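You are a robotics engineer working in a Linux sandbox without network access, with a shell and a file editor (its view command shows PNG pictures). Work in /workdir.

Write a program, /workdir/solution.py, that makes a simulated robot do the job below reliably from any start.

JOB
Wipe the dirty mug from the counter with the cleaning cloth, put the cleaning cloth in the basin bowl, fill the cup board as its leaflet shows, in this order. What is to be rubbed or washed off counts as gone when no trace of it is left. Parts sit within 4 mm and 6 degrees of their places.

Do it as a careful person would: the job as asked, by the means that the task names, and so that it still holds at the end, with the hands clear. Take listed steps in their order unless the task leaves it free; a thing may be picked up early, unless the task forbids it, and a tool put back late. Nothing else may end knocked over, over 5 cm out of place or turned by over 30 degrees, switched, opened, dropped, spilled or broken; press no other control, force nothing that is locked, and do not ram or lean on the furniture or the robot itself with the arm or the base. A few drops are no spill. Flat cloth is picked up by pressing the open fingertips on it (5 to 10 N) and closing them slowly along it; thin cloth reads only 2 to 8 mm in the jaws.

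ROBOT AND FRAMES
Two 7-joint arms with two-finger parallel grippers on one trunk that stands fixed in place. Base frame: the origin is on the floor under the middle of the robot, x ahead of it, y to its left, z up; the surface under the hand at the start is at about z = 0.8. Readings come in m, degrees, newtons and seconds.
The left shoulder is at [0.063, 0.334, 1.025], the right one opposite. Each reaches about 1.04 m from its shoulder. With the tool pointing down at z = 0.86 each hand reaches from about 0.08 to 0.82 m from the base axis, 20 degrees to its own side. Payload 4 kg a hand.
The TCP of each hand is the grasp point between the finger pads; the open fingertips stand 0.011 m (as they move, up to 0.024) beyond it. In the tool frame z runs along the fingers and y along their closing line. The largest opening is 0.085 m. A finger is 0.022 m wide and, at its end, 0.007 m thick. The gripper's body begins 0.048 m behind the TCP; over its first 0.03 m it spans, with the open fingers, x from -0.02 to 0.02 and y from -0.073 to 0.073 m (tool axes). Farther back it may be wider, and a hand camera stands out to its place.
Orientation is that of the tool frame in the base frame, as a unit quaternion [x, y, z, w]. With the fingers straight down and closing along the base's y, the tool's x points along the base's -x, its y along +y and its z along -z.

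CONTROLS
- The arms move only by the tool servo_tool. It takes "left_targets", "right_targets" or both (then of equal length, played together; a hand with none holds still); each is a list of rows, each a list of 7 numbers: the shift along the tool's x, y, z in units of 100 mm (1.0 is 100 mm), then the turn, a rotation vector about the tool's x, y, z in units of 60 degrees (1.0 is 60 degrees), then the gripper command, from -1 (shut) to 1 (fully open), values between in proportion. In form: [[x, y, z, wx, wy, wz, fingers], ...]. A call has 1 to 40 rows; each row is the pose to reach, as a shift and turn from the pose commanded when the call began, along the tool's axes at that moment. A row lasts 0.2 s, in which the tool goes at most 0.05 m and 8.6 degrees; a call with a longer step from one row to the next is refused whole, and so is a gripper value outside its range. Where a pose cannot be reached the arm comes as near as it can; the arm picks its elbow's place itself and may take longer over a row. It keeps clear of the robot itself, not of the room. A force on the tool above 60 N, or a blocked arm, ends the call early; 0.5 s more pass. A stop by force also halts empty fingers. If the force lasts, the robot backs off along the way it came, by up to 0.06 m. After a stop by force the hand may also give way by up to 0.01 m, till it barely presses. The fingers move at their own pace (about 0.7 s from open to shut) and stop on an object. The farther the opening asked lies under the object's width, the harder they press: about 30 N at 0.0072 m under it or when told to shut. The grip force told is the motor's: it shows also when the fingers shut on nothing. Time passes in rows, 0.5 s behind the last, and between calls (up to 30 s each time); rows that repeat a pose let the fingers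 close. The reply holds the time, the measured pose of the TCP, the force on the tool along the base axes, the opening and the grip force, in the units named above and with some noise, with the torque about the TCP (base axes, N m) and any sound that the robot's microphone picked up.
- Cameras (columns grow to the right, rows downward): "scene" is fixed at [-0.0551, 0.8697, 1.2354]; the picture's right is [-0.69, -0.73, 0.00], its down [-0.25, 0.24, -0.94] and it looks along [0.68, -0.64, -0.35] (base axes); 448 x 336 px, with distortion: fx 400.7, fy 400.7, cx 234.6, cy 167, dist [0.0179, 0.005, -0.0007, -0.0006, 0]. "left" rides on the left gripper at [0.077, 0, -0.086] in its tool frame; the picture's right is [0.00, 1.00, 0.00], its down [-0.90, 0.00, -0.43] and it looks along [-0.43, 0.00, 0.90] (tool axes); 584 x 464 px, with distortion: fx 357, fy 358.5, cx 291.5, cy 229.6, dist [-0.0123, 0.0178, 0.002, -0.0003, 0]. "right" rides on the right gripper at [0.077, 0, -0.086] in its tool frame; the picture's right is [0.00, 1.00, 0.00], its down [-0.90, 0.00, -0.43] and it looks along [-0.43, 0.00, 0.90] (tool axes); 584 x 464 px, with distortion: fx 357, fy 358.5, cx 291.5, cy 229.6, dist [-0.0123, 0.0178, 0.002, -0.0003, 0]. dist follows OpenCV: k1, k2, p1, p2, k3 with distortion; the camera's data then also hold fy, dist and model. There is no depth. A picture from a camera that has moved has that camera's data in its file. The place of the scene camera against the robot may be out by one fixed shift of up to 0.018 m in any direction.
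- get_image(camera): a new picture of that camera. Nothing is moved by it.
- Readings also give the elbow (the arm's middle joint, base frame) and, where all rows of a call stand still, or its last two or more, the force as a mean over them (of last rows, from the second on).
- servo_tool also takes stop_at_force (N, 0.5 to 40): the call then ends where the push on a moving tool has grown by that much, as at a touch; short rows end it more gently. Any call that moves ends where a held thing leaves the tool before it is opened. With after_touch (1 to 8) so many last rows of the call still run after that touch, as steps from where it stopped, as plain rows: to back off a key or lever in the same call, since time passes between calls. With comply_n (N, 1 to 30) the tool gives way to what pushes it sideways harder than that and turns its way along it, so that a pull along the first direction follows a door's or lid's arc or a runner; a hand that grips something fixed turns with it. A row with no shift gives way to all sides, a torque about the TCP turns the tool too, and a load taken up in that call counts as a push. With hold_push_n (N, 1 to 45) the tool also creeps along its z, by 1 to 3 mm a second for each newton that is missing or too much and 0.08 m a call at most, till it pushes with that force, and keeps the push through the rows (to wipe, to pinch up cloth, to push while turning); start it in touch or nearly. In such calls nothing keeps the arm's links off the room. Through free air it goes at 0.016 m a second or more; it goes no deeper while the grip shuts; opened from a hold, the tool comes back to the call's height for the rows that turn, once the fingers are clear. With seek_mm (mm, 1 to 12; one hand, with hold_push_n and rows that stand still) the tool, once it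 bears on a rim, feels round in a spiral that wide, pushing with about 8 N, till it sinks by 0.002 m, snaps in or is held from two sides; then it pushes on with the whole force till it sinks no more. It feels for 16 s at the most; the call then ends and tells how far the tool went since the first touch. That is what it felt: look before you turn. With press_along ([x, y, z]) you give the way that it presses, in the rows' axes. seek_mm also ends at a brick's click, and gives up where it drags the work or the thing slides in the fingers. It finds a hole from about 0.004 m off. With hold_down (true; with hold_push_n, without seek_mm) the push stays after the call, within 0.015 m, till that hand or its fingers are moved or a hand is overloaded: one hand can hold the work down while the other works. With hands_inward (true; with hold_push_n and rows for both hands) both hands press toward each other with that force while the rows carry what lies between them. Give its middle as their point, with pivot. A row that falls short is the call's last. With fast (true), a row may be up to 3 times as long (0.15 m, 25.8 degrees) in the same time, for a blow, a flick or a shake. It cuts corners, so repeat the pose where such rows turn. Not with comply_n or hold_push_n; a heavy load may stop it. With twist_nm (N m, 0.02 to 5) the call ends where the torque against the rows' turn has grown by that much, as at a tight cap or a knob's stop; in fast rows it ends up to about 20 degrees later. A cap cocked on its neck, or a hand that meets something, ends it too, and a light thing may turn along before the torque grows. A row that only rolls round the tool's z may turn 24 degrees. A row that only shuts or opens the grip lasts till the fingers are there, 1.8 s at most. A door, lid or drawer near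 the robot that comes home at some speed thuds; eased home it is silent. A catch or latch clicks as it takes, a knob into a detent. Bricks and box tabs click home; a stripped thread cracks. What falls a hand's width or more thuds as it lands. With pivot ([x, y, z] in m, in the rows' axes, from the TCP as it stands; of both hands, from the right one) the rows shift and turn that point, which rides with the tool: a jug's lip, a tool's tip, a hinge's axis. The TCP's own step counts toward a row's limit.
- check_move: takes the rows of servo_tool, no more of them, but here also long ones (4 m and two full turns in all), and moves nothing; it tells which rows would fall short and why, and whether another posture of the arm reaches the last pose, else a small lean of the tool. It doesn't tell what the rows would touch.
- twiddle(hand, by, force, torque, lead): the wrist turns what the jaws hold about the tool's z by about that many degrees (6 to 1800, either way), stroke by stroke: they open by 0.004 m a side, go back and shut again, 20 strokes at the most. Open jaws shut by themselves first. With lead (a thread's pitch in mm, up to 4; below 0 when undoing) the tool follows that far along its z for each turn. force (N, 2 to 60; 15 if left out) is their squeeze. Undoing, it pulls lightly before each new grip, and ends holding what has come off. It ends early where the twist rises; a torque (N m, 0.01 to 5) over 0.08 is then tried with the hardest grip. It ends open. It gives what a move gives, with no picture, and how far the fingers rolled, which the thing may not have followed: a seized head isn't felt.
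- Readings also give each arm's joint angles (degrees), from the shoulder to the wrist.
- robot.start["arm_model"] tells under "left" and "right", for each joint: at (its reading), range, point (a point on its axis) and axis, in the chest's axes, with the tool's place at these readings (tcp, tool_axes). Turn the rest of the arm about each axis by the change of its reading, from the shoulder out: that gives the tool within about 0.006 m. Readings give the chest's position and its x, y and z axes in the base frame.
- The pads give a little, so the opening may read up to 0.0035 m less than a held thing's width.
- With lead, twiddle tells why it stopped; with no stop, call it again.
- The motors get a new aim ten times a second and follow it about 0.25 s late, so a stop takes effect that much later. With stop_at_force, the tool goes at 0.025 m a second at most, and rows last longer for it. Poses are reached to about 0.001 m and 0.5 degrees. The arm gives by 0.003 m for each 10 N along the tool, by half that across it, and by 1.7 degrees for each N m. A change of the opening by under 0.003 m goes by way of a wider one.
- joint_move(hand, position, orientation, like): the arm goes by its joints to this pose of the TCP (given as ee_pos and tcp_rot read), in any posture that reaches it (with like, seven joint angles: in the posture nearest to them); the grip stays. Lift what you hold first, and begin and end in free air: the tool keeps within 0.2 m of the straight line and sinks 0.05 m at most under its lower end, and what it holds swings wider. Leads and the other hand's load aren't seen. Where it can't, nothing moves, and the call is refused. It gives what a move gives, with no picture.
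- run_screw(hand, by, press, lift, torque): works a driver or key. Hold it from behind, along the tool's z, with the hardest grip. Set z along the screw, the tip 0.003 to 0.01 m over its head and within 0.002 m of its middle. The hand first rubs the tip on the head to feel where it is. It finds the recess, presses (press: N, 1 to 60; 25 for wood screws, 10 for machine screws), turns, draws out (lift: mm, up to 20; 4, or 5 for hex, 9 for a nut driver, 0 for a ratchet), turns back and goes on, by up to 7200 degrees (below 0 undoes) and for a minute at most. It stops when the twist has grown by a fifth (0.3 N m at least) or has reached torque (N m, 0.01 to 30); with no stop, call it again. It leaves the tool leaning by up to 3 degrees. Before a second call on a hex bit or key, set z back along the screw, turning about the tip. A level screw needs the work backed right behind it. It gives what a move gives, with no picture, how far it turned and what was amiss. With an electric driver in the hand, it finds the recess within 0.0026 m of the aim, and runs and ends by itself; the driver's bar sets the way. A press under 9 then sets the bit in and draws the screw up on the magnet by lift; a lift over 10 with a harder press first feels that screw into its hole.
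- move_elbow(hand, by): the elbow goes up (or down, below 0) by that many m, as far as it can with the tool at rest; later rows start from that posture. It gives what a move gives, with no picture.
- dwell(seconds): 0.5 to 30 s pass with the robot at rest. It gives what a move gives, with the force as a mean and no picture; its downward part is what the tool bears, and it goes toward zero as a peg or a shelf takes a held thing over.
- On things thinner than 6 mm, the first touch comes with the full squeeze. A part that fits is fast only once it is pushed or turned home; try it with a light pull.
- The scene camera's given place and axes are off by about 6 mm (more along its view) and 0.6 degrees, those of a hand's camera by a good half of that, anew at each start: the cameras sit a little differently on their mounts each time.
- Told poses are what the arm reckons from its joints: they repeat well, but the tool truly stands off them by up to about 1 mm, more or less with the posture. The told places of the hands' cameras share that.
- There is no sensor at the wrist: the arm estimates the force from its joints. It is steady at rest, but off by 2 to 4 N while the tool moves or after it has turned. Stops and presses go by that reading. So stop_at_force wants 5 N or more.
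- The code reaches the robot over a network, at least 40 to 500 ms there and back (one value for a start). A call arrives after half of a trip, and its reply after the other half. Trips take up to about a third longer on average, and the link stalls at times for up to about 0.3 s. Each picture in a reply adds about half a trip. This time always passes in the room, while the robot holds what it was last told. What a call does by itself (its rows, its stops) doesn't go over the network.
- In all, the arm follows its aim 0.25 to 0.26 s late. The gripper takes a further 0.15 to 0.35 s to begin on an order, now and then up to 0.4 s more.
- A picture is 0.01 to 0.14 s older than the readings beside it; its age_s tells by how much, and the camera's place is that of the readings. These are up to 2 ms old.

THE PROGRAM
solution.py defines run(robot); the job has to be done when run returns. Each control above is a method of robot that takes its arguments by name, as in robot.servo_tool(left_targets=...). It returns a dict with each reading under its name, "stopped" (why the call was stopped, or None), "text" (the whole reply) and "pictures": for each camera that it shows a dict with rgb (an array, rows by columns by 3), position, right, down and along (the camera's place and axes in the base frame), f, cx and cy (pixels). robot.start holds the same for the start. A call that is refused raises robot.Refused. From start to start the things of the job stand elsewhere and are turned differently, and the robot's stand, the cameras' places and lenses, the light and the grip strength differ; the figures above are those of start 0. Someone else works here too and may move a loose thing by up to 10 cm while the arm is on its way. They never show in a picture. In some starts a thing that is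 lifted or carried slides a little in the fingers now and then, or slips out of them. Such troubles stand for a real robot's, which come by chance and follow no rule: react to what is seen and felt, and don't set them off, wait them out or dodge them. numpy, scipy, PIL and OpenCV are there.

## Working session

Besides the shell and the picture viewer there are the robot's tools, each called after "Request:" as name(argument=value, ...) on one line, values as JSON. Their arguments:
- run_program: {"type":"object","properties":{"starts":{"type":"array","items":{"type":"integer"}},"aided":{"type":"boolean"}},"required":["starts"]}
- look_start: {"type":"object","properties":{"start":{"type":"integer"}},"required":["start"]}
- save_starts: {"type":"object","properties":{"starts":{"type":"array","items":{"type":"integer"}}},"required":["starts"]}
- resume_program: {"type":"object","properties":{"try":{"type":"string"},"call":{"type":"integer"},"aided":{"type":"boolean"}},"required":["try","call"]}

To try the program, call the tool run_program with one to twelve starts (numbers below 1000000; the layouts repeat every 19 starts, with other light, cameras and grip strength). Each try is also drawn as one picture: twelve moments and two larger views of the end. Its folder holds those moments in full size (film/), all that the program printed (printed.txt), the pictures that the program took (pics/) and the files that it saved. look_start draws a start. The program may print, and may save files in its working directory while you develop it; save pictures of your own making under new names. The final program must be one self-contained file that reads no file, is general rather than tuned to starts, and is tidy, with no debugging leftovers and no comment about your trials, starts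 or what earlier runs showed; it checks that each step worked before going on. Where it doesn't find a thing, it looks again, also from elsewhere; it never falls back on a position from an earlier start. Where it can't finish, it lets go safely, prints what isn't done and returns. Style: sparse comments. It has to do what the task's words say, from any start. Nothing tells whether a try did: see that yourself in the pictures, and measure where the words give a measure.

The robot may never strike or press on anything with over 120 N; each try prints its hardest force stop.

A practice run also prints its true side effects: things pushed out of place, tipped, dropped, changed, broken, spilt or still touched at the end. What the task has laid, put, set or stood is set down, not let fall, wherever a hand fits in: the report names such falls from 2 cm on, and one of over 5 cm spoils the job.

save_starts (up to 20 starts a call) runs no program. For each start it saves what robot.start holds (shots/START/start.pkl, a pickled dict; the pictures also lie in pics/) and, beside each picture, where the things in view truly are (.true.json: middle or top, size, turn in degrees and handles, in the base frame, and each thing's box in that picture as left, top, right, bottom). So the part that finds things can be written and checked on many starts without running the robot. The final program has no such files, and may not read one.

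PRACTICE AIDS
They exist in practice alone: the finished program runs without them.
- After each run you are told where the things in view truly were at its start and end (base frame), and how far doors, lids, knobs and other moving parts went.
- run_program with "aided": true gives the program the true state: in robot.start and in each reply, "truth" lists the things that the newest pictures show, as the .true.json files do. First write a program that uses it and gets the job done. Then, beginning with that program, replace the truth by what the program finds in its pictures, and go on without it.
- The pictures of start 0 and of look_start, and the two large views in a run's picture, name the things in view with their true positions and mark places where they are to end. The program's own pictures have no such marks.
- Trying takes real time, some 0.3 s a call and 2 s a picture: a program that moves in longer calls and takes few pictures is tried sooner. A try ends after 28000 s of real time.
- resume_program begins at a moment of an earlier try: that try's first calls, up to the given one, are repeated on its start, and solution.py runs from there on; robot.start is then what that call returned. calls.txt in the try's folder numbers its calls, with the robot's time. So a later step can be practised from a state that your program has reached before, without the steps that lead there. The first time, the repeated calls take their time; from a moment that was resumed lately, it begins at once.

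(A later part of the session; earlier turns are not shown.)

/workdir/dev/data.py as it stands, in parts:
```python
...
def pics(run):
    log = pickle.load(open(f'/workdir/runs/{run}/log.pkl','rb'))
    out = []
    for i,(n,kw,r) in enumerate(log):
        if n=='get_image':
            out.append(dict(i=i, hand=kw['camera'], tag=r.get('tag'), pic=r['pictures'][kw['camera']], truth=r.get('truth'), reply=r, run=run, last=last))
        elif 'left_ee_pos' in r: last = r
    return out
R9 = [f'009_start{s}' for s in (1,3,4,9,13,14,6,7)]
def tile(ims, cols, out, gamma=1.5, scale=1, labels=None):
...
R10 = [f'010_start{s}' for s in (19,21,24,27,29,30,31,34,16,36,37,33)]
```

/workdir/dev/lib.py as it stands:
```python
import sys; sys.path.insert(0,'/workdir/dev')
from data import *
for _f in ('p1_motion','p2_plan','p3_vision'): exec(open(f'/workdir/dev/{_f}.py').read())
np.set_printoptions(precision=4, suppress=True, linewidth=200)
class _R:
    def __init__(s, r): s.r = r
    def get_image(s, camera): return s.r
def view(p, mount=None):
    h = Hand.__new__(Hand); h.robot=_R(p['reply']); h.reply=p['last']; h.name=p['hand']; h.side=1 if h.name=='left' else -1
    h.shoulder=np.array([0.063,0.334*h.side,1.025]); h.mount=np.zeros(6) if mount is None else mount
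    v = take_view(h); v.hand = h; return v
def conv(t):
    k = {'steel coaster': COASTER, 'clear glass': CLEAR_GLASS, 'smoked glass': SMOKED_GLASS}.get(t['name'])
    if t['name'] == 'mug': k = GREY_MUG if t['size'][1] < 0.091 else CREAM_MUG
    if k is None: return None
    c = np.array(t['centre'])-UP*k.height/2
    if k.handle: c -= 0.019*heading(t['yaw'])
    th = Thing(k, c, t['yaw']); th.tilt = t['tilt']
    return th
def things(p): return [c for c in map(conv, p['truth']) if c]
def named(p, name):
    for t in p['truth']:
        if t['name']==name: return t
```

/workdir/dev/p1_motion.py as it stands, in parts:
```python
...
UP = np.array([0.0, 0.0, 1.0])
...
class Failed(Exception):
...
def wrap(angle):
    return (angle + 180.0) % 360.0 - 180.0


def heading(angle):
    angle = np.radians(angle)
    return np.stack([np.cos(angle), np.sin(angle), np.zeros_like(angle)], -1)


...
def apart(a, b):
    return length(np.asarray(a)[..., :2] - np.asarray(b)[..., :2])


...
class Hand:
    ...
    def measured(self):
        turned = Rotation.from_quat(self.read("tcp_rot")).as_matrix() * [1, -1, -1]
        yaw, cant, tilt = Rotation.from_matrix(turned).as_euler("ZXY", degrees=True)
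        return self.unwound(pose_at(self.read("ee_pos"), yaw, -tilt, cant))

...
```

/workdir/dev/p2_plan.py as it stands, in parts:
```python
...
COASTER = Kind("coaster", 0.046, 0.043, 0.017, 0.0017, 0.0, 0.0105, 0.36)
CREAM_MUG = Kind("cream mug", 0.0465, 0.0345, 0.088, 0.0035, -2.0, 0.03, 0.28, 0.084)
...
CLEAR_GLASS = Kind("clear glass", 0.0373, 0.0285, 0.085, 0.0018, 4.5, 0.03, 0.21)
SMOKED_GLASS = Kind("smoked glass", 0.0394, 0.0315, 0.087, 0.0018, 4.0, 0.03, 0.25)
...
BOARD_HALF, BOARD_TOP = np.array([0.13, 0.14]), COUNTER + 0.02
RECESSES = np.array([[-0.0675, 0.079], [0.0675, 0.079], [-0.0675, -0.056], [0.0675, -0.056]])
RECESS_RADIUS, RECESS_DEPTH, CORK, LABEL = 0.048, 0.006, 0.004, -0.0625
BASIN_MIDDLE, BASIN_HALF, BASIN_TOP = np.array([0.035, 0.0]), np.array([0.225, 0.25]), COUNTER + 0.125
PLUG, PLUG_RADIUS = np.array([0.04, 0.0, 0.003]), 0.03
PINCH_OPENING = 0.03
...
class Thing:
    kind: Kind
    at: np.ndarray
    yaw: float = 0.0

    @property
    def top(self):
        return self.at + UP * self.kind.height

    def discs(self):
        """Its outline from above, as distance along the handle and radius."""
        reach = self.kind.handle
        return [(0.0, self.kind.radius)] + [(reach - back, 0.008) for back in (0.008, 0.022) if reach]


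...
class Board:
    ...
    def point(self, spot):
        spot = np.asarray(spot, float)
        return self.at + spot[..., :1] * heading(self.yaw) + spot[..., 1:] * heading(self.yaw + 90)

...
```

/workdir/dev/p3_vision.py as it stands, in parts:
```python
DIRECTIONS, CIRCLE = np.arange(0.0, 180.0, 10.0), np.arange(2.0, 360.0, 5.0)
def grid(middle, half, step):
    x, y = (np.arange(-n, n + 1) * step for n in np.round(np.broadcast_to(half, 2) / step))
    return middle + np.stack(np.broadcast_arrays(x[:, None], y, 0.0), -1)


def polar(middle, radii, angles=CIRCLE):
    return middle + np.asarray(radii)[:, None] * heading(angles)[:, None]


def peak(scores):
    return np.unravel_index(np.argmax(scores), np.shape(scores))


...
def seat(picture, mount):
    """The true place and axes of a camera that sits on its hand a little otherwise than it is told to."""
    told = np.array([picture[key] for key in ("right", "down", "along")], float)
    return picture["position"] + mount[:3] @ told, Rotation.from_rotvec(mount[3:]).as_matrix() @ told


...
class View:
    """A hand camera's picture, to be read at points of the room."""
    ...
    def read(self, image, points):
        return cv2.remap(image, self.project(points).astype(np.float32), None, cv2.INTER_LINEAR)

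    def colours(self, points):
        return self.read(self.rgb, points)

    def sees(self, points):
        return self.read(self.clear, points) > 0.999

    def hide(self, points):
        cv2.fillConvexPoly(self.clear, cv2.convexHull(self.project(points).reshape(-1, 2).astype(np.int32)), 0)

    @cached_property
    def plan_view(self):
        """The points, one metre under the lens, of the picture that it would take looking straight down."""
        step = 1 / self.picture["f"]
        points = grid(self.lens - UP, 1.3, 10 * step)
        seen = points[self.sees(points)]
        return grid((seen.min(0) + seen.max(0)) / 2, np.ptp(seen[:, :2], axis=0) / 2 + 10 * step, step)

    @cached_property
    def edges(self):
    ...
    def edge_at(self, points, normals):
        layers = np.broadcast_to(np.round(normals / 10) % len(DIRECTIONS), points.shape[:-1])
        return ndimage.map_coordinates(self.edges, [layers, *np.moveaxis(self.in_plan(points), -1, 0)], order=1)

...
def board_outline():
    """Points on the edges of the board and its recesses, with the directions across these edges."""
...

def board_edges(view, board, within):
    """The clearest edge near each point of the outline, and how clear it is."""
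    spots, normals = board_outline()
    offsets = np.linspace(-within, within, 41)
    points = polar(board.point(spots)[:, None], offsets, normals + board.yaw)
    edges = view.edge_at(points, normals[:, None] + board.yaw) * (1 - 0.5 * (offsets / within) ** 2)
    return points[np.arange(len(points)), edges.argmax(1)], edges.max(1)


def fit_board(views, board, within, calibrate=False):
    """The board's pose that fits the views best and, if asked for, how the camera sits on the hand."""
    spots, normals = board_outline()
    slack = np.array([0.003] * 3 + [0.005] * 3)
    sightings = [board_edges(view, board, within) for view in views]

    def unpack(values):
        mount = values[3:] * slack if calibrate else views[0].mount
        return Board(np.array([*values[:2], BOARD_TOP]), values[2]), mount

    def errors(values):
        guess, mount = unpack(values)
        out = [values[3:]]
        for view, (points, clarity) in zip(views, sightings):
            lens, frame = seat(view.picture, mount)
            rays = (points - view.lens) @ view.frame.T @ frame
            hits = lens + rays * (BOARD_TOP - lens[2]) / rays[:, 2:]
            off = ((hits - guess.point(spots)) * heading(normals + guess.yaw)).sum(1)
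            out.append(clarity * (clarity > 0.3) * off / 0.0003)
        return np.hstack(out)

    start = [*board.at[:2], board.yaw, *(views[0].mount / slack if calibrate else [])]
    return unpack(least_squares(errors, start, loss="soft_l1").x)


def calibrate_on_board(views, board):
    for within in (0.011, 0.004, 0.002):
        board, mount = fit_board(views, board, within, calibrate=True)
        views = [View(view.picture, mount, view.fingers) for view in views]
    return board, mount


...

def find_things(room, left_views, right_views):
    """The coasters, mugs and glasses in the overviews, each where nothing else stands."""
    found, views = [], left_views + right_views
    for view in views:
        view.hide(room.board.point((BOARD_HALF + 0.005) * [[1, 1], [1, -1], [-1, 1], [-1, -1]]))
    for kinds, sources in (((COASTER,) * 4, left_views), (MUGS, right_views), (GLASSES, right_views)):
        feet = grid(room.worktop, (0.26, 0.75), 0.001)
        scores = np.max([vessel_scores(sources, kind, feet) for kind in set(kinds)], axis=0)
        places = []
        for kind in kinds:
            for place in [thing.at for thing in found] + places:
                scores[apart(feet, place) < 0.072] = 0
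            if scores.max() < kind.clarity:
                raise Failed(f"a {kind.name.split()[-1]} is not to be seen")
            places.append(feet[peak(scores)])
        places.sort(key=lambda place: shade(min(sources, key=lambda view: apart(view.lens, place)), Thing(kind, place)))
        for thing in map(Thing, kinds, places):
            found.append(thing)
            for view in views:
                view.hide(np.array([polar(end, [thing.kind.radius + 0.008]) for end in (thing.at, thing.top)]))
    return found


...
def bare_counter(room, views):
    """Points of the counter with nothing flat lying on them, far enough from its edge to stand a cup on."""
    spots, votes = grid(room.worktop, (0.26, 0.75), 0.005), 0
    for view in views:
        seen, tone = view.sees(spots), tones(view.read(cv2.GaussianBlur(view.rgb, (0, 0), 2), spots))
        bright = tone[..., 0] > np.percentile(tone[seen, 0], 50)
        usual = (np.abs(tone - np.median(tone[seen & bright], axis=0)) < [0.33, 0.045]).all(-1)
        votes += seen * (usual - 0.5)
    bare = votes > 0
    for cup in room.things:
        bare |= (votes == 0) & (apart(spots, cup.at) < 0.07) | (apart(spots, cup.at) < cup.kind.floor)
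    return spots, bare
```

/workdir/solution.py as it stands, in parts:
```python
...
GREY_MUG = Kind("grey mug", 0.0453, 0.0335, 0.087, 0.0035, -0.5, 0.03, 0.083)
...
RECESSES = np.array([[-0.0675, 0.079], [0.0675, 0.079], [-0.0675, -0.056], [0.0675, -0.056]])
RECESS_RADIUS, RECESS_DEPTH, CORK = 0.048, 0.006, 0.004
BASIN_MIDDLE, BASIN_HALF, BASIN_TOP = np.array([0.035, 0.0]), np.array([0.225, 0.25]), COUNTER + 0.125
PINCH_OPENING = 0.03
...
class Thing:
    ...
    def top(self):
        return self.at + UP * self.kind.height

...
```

View /tmp/o.png

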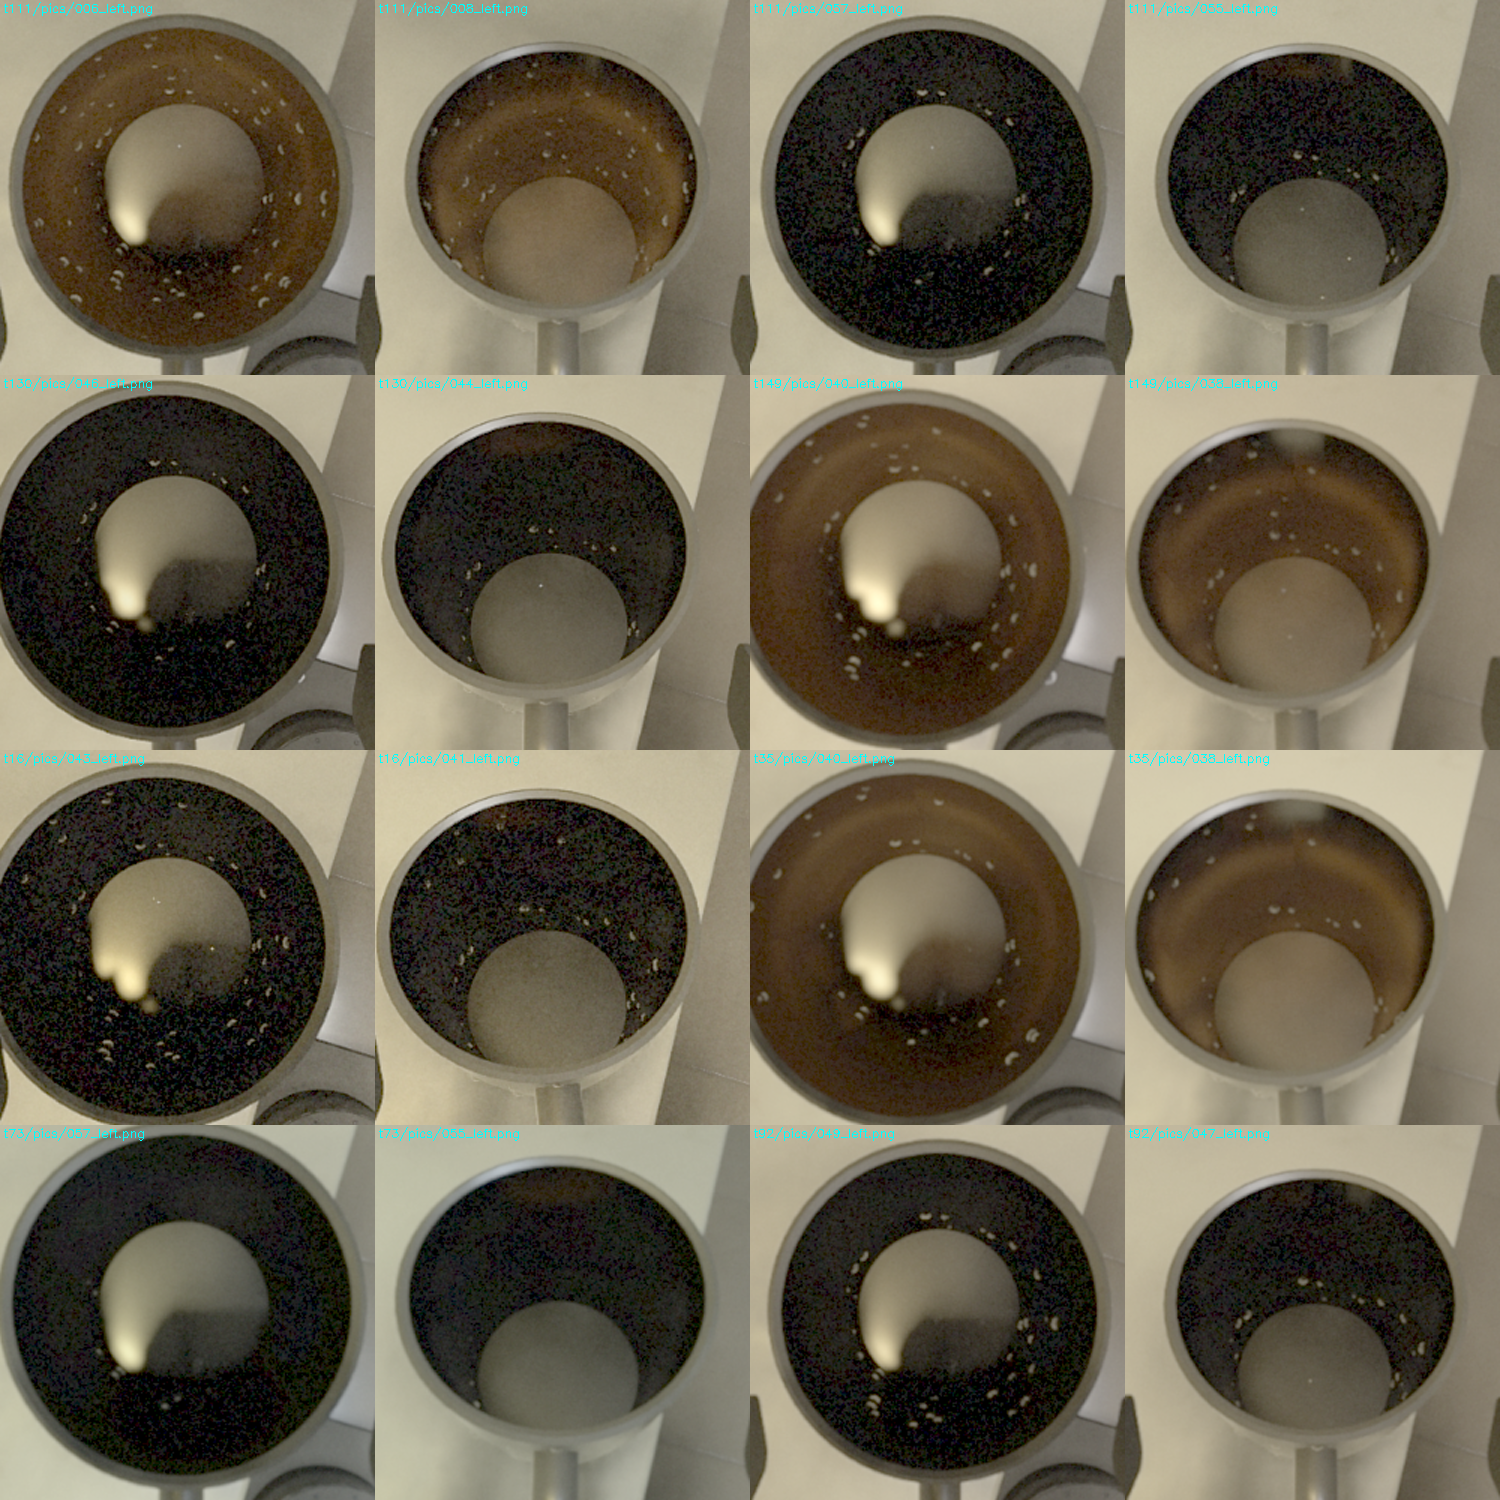

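```bash
cd /workdir && cat > /tmp/a.py <<'E'
exec(open('/workdir/dev/lib.py').read())
ims=[];lab=[]
for run in ('009_start7','009_start6'):
    for p in pics(run):
        if p['tag']=='held' and p['hand']=='left': ims.append(p['pic']['rgb']); lab.append(f"{run} {p['last']['left_finger_gap']}")
tile(ims,4,'/tmp/o.png',1.6,0.6,lab)
import json,glob
for s in (111,130,149,16,35,73,92,54):
    o=''
    for f in sorted(glob.glob(f'runs/008_start{s}/pics/*_left.png'))[1:]:
        pic=json.load(open(f[:-3]+'json')); pic['rgb']=cv2.imread(f)[...,::-1]
        pic={k:(np.array(v) if isinstance(v,list) else v) for k,v in pic.items()}
        if 'f' not in pic: print(pic.keys()); break
        v=View(pic,np.zeros(6),[]); mug=Thing(GREY_MUG,np.array([0.352,-0.321,0.8])-0.019*heading(107.))
        if apart(v.lens,mug.at)>0.1: continue
        wall=polar(mug.at,np.linspace(0.035,0.039,12))+UP*np.linspace(0.025,0.06,12)[:,None]
        mouth=wall+(v.lens-wall)*(mug.top[2]-wall[...,2:])/(v.lens-wall)[...,2:]
        c=v.colours(wall)[apart(mouth,mug.at)<0.036].mean(0); a=np.percentile(v.rgb,75,axis=(0,1))
        o+=f" [{c[0]:.1f} {c[2]:.1f} {np.log((c[0]+3)/(c[2]+3))-np.log(a[0]/a[2]):.2f} {(c[0]/a[0]-c[2]/a[2])/(c[0]/a[0]+0.04):.2f}]"
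    print(s,o)
E
python3 /tmp/a.py; grep -h "gap 0.000\|gap 0.001\|gap -" runs/00[3-9]*/printed.txt | cut -c1-140 | head -5
```

```text
111  [16.1 2.7 0.72 0.56] [20.3 3.2 0.90 0.62] [12.6 2.2 0.64 0.51] [10.1 2.0 0.49 0.44] [2.3 1.5 -0.27 0.01] [1.9 1.3 -0.35 -0.03]
130  [15.1 2.1 0.74 0.57] [21.0 2.9 0.91 0.63] [18.5 2.9 0.82 0.58] [11.5 1.8 0.59 0.50] [2.9 1.6 -0.23 0.04] [2.0 1.1 -0.33 0.02]
149  [18.9 2.8 0.77 0.57] [22.7 3.0 0.94 0.64] [24.4 3.6 0.91 0.61] [16.4 2.5 0.70 0.54] [17.0 2.6 0.75 0.57] [16.2 2.8 0.65 0.50]
16  [17.3 2.6 0.69 0.55] [22.0 3.0 0.90 0.63] [21.3 3.0 0.87 0.61] [14.5 2.4 0.61 0.51] [3.9 1.9 -0.20 0.06] [4.2 2.2 -0.25 0.03]
35  [17.4 2.9 0.74 0.56] [22.3 3.4 0.91 0.62] [22.0 3.3 0.90 0.61] [15.9 2.6 0.73 0.54] [19.4 3.0 0.83 0.57] [14.0 2.5 0.62 0.50]
73  [11.0 2.2 0.66 0.52] [15.5 2.8 0.88 0.60] [14.0 2.9 0.77 0.54] [9.8 2.3 0.55 0.44] [1.6 1.3 -0.20 -0.01] [1.4 1.2 -0.28 -0.04]
92  [16.3 2.5 0.76 0.58] [20.4 3.0 0.90 0.63] [19.3 2.9 0.85 0.60] [13.1 2.0 0.65 0.54] [2.4 1.4 -0.27 0.03] [2.4 1.4 -0.30 0.01]
54  [16.3 2.6 0.76 0.56] [19.7 2.8 0.93 0.63] [22.0 3.2 0.96 0.63] [17.2 2.9 0.76 0.55] [20.7 3.0 0.94 0.62] [13.7 2.3 0.67 0.53]
```

View /tmp/o.png

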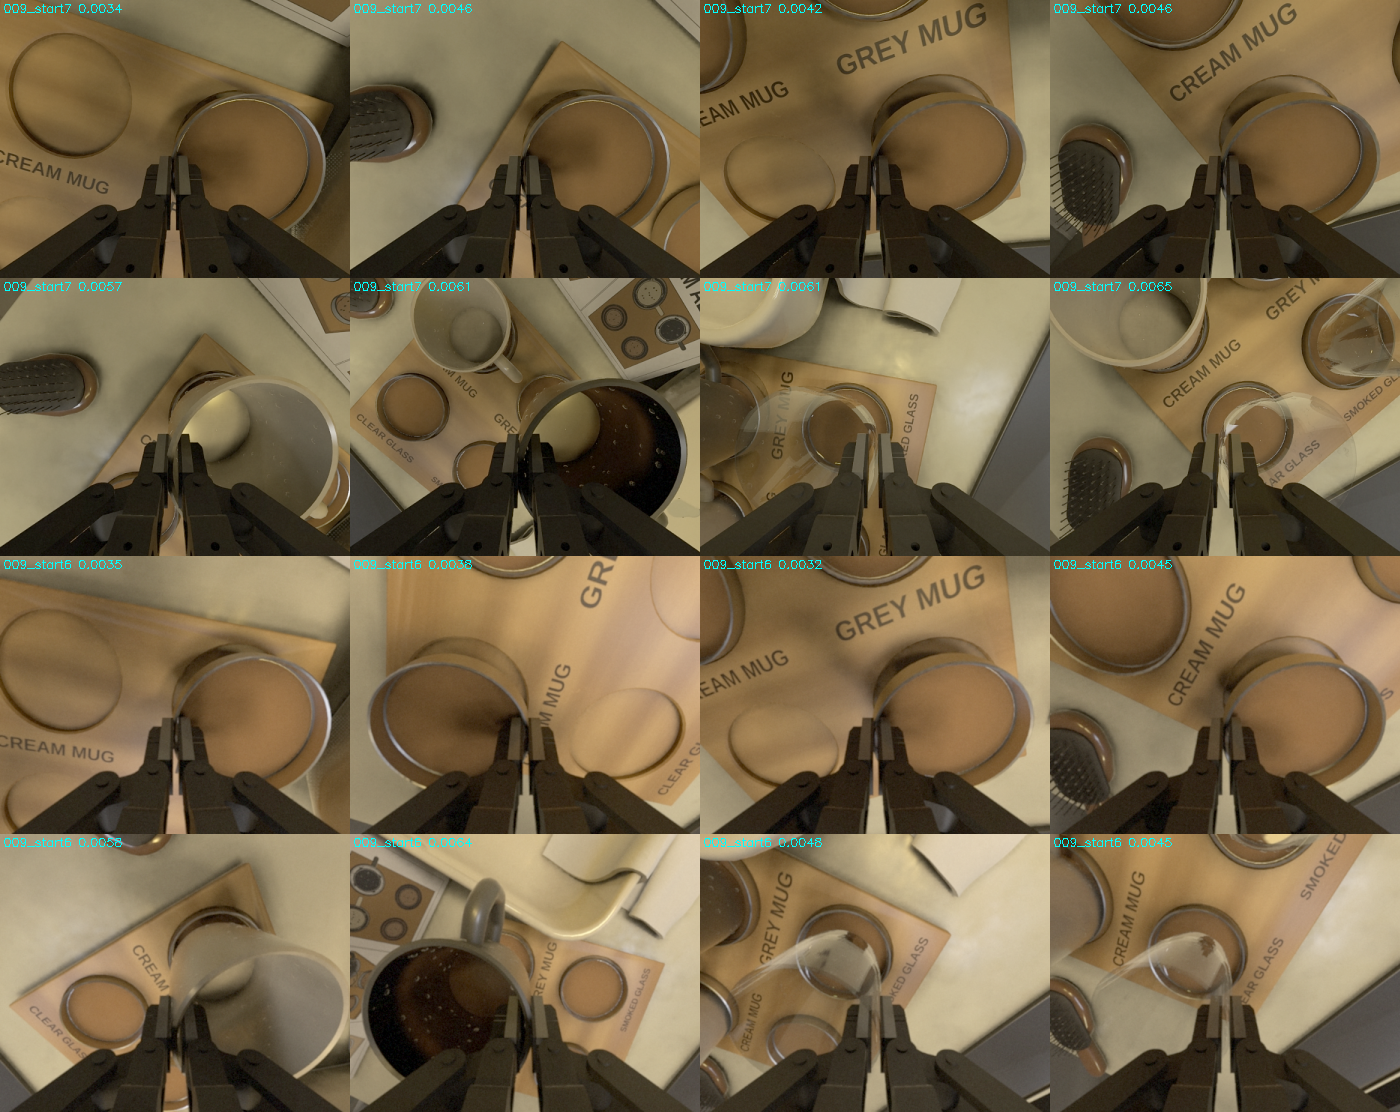

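```bash
cd /workdir && python3 - <<'E'
s=open('dev/p3_vision.py').read()
a=s.index('def board_edges'); b=s.index('def find_things')
s=s[:a]+'''def board_edges(view, board, within):
    """The clearest edge near each point of the outline, how clear it is, and whether it is in sight."""
    spots, normals = board_outline()
    offsets = np.linspace(-within, within, 41)
    points = polar(board.point(spots)[:, None], offsets, normals + board.yaw)
    edges = view.edge_at(points, normals[:, None] + board.yaw) * (1 - 0.5 * (offsets / within) ** 2)
    seen = view.sees(points).all(1)
    return points[np.arange(len(points)), edges.argmax(1)], seen * edges.max(1), seen


def fit_board(views, board, within, calibrate=False):
    """The board's pose that fits the views best and, if asked for, how the camera sits on the hand."""
    spots, normals = board_outline()
    slack = np.array([0.003] * 3 + [0.005] * 3)
    sightings = [board_edges(view, board, within) for view in views]

    def unpack(values):
        mount = values[3:] * slack if calibrate else views[0].mount
        return Board(board.at + values[:3] * [0.004, 0.004, 0], board.yaw + values[2]), mount

    def errors(values):
        guess, mount = unpack(values)
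        out = [values]
        for view, (points, clarity, _) in zip(views, sightings):
            lens, frame = seat(view.picture, mount)
            rays = (points - view.lens) @ view.frame.T @ frame
            hits = lens + rays * (BOARD_TOP - lens[2]) / rays[:, 2:]
            off = ((hits - guess.point(spots)) * heading(normals + guess.yaw)).sum(1)
            out.append(clarity * (clarity > 0.3) * off / 0.0003)
        return np.hstack(out)

    start = [0, 0, 0, *(views[0].mount / slack if calibrate else [])]
    return unpack(least_squares(errors, start, loss="soft_l1").x)


def calibrate_on_board(views, board):
    for within in (0.011, 0.004, 0.002):
        board, mount = fit_board(views, board, within, calibrate=True)
        views = [View(view.picture, mount, view.fingers) for view in views]
    return board, mount


def track_board(view, board):
    """The board's pose if it lies within a few millimetres of the known one, or None."""
    for within in (0.005, 0.002):
        board = fit_board([view], board, within)[0]
    _, clarity, seen = board_edges(view, board, 0.001)
    track_board.score = clarity.sum() / (seen.sum() + 5), seen.sum()
    return board if clarity.sum() > 0.3 * (seen.sum() + 5) else None


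def find_board(view, near, within, yaws):
    """The board's pose anywhere round a point, or None."""
    step, margin = 0.003, 66
    spots, (outline, normals) = grid(near, within + margin * step, step), board_outline()
    edges = [ndimage.maximum_filter(view.edge_at(grid(near, within + margin * step, step / 3), angle), 5)[::3, ::3]
             for angle in DIRECTIONS]
    size, scores = len(spots) - 2 * margin - 1, []
    for yaw in yaws:
        corners = np.round(Board(np.zeros(3), yaw).point(outline) / step).astype(int) + margin
        layers = np.round((normals + yaw) / 10).astype(int) % len(DIRECTIONS)
        scores.append(sum(edges[layer][i:i + size, j:j + size] for (i, j, _), layer in zip(corners, layers)))
    turn, i, j = peak(scores)
    find_board.scores = np.max(scores, axis=(1, 2))
    return track_board(view, Board(spots[i + margin, j + margin], yaws[turn]))


'''+s[b:]
s=s.replace('''    @cached_property
    def plan_view''','''    def hide_things(self, things):
        for thing in things:
            self.hide(np.array([polar(end + out * heading(thing.yaw), [radius + 0.008])
                                for end in (thing.at, thing.top) for out, radius in thing.discs()[:1]]))
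        return self

    @cached_property
    def plan_view''').replace('''            self.hide(np.array([polar(end + out * heading(thing.yaw), [radius + 0.008])
                                for end in (thing.at, thing.top) for out, radius in thing.discs()[:1]]))''','''            self.hide(np.array([polar(end, [thing.kind.radius + 0.008]) for end in (thing.at, thing.top)]))''')
s=s.replace('''        for thing in map(Thing, kinds, places):
            found.append(thing)
            for view in views:
                view.hide(np.array([polar(end, [thing.kind.radius + 0.008]) for end in (thing.at, thing.top)]))
''','''        found += map(Thing, kinds, places)
        for view in views:
            view.hide_things(found)
''')
s=s[:s.index("    bare = votes > 0")]+'''    bare = votes > 0
    for cup in room.cups:
        bare |= apart(spots, cup.at) < np.where(votes == 0, 0.07, cup.kind.floor)
    bare = ndimage.binary_closing(bare, np.ones((7, 7))) & (spots[..., 0] < room.bowl[0] - TOWEL)
    return spots[::3, ::3][ndimage.distance_transform_edt(bare, 0.005)[::3, ::3] > 0.05]


def stain(view, mug):
    """How much browner the inside of a mug is than the light in the room, from about 0 to 1."""
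    wall = polar(mug.at, np.linspace(0.035, 0.039, 12)) + UP * np.linspace(0.025, 0.06, 12)[:, None]
    mouth = wall + (view.lens - wall) * (mug.top - wall)[..., 2:] / (view.lens - wall)[..., 2:]
    seen = view.sees(wall) & (apart(mouth, mug.at) < mug.kind.radius - 0.009)
    if not seen.any():
        raise Failed("the inside of the mug is not in sight")
    red, _, blue = view.colours(wall)[seen].mean(0) / np.percentile(view.rgb, 75, axis=(0, 1))
    return (red - blue) / (red + 0.04)
'''
open('dev/p3_vision.py','w').write(s)
s=open('dev/p2_plan.py').read()
s=s.replace("RECESS_RADIUS, RECESS_DEPTH, CORK, LABEL = 0.048, 0.006, 0.004, -0.0625","RECESS_RADIUS, RECESS_DEPTH, CORK = 0.048, 0.006, 0.004\nLABELS = (CREAM_MUG, GREY_MUG, CLEAR_GLASS, SMOKED_GLASS)")
s=s.replace("PLUG, PLUG_RADIUS = np.array([0.04, 0.0, 0.003]), 0.03","PLUG, PLUG_RADIUS, TOWEL = np.array([0.04, 0.0, 0.003]), 0.03, 0.33")
s=s.replace('''    @property
    def worktop''','''    @property
    def cups(self):
        return [thing for thing in self.things if thing.kind is not COASTER]

    @property
    def worktop''')
open('dev/p2_plan.py','w').write(s)
E
cat > /tmp/a.py <<'E'
exec(open('/workdir/dev/lib.py').read())
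import time
for run in R10:
    P=[p for p in pics(run) if p['tag']=='survey']; p=P[-1]; b=named(p,'cup board'); t0=time.time()
    yaws=np.arange(-180,180,1.5)
    B=find_board(view(p),np.array([b['centre'][0]+0.05,b['centre'][1]-0.07,BOARD_TOP]),0.18,yaws)
    print(run,((B.at-b['centre'])[:2]*1000).round(1),round(wrap(B.yaw-b['yaw']),1),np.round(track_board.score,2),find_board.scores.max().round(),find_board.scores[abs(wrap(yaws-B.yaw))>10].max().round(),round(time.time()-t0,1))
rng=np.random.default_rng(0)
for run in R9:
    o={'held':[],'after':[]}; f=[]
    for p in pics(run):
        b=named(p,'cup board')
        if p['tag'] in o and b:
            B=Board(np.array([*b['centre'][:2],BOARD_TOP]),b['yaw']); v=view(p)
            if apart(v.hand.measured(),B.at)>0.2: continue
            v.hide_things(things(p)); track_board(v,B); o[p['tag']].append(f"{track_board.score[0]:.2f}/{track_board.score[1]}")
            for k in range(3):
                track_board(v,Board(B.at+heading(rng.uniform(0,360))*rng.uniform(.02,.1),B.yaw+rng.uniform(-10,10))); f.append(track_board.score[0])
    print(run,' '.join(o['held']),'|',' '.join(o['after']),'| false',np.sort(f)[-3:].round(2))
E
python3 /tmp/a.py
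```

```text
010_start19 [-1.2 -1.1] -0.4 [  0.46 260.  ] 173.0 155.0 2.2
010_start21 [-1.7  2.9] 0.4 [  0.58 277.  ] 189.0 168.0 2.2
010_start24 [-4.6 -3.2] -0.2 [  0.61 276.  ] 186.0 162.0 2.1
010_start27 [4.1 1.4] -0.1 [  0.59 281.  ] 193.0 167.0 2.0
010_start29 [1.7 0.6] 0.1 [  0.64 272.  ] 192.0 164.0 1.9
010_start30 [-2.6 -0.5] -0.4 [  0.68 270.  ] 199.0 170.0 1.9
010_start31 [9.1 0.5] -0.1 [  0.63 279.  ] 196.0 170.0 2.1
010_start34 [ 4.2 -3.4] 0.1 [  0.61 281.  ] 188.0 175.0 2.0
010_start16 [ 0.8 -0.9] 0.0 [  0.65 282.  ] 198.0 174.0 2.0
010_start36 [5.1 0.3] 0.2 [  0.58 273.  ] 183.0 162.0 2.0
010_start37 [-0.8 -0.9] 0.2 [  0.57 282.  ] 201.0 172.0 2.0
010_start33 [1.5 2.1] 0.0 [  0.47 282.  ] 197.0 171.0 1.8
009_start1 0.63/83 0.66/29 0.54/44 0.57/25 0.48/16 0.54/42 0.54/30 0.63/22 | 0.55/96 0.59/76 0.58/59 0.72/35 0.44/81 0.61/39 0.55/48 0.61/40 | false [0.17 0.19 0.2 ]
009_start3 0.29/54 0.52/30 0.45/20 0.56/17 0.56/55 0.48/24 | 0.33/98 0.47/64 0.56/63 0.68/32 0.41/37 0.54/16 0.56/70 0.48/91 | false [0.21 0.21 0.32]
009_start4 0.52/80 0.35/28 0.40/45 0.50/23 0.14/32 0.53/48 0.55/33 0.64/23 | 0.47/111 0.41/81 0.58/53 0.63/42 0.33/90 0.39/43 0.55/44 0.58/59 | false [0.23 0.27 0.34]
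009_start9 0.59/34 0.37/28 0.45/23 0.39/14 0.60/32 0.48/20 0.43/30 0.41/26 | 0.41/93 0.40/74 0.28/54 0.47/36 0.34/75 0.57/46 0.40/45 0.59/38 | false [0.19 0.19 0.19]
009_start13 0.57/26 0.55/41 0.64/39 0.63/19 0.12/1 0.53/42 0.48/17 0.67/26 | 0.60/64 0.53/61 0.65/53 0.70/43 0.54/38 0.51/62 0.52/68 0.64/42 | false [0.31 0.31 0.34]
009_start14 0.56/53 0.57/71 0.51/31 0.49/21 0.36/28 0.67/52 0.58/43 | 0.57/78 0.35/71 0.61/55 0.66/37 0.60/61 0.33/47 0.58/52 | false [0.2  0.2  0.48]
009_start6 0.53/73 0.46/56 0.51/36 0.54/16 0.64/52 0.47/57 0.56/36 0.63/26 | 0.54/91 0.64/70 0.65/55 0.68/46 0.60/74 0.55/35 0.65/53 0.68/54 | false [0.29 0.35 0.4 ]
009_start7 0.54/71 0.61/25 0.27/52 0.51/18 0.57/30 0.58/53 0.52/51 0.50/20 | 0.57/93 0.66/73 0.57/59 0.72/35 0.52/80 0.54/67 0.53/51 0.67/37 | false [0.29 0.33 0.5 ]
```

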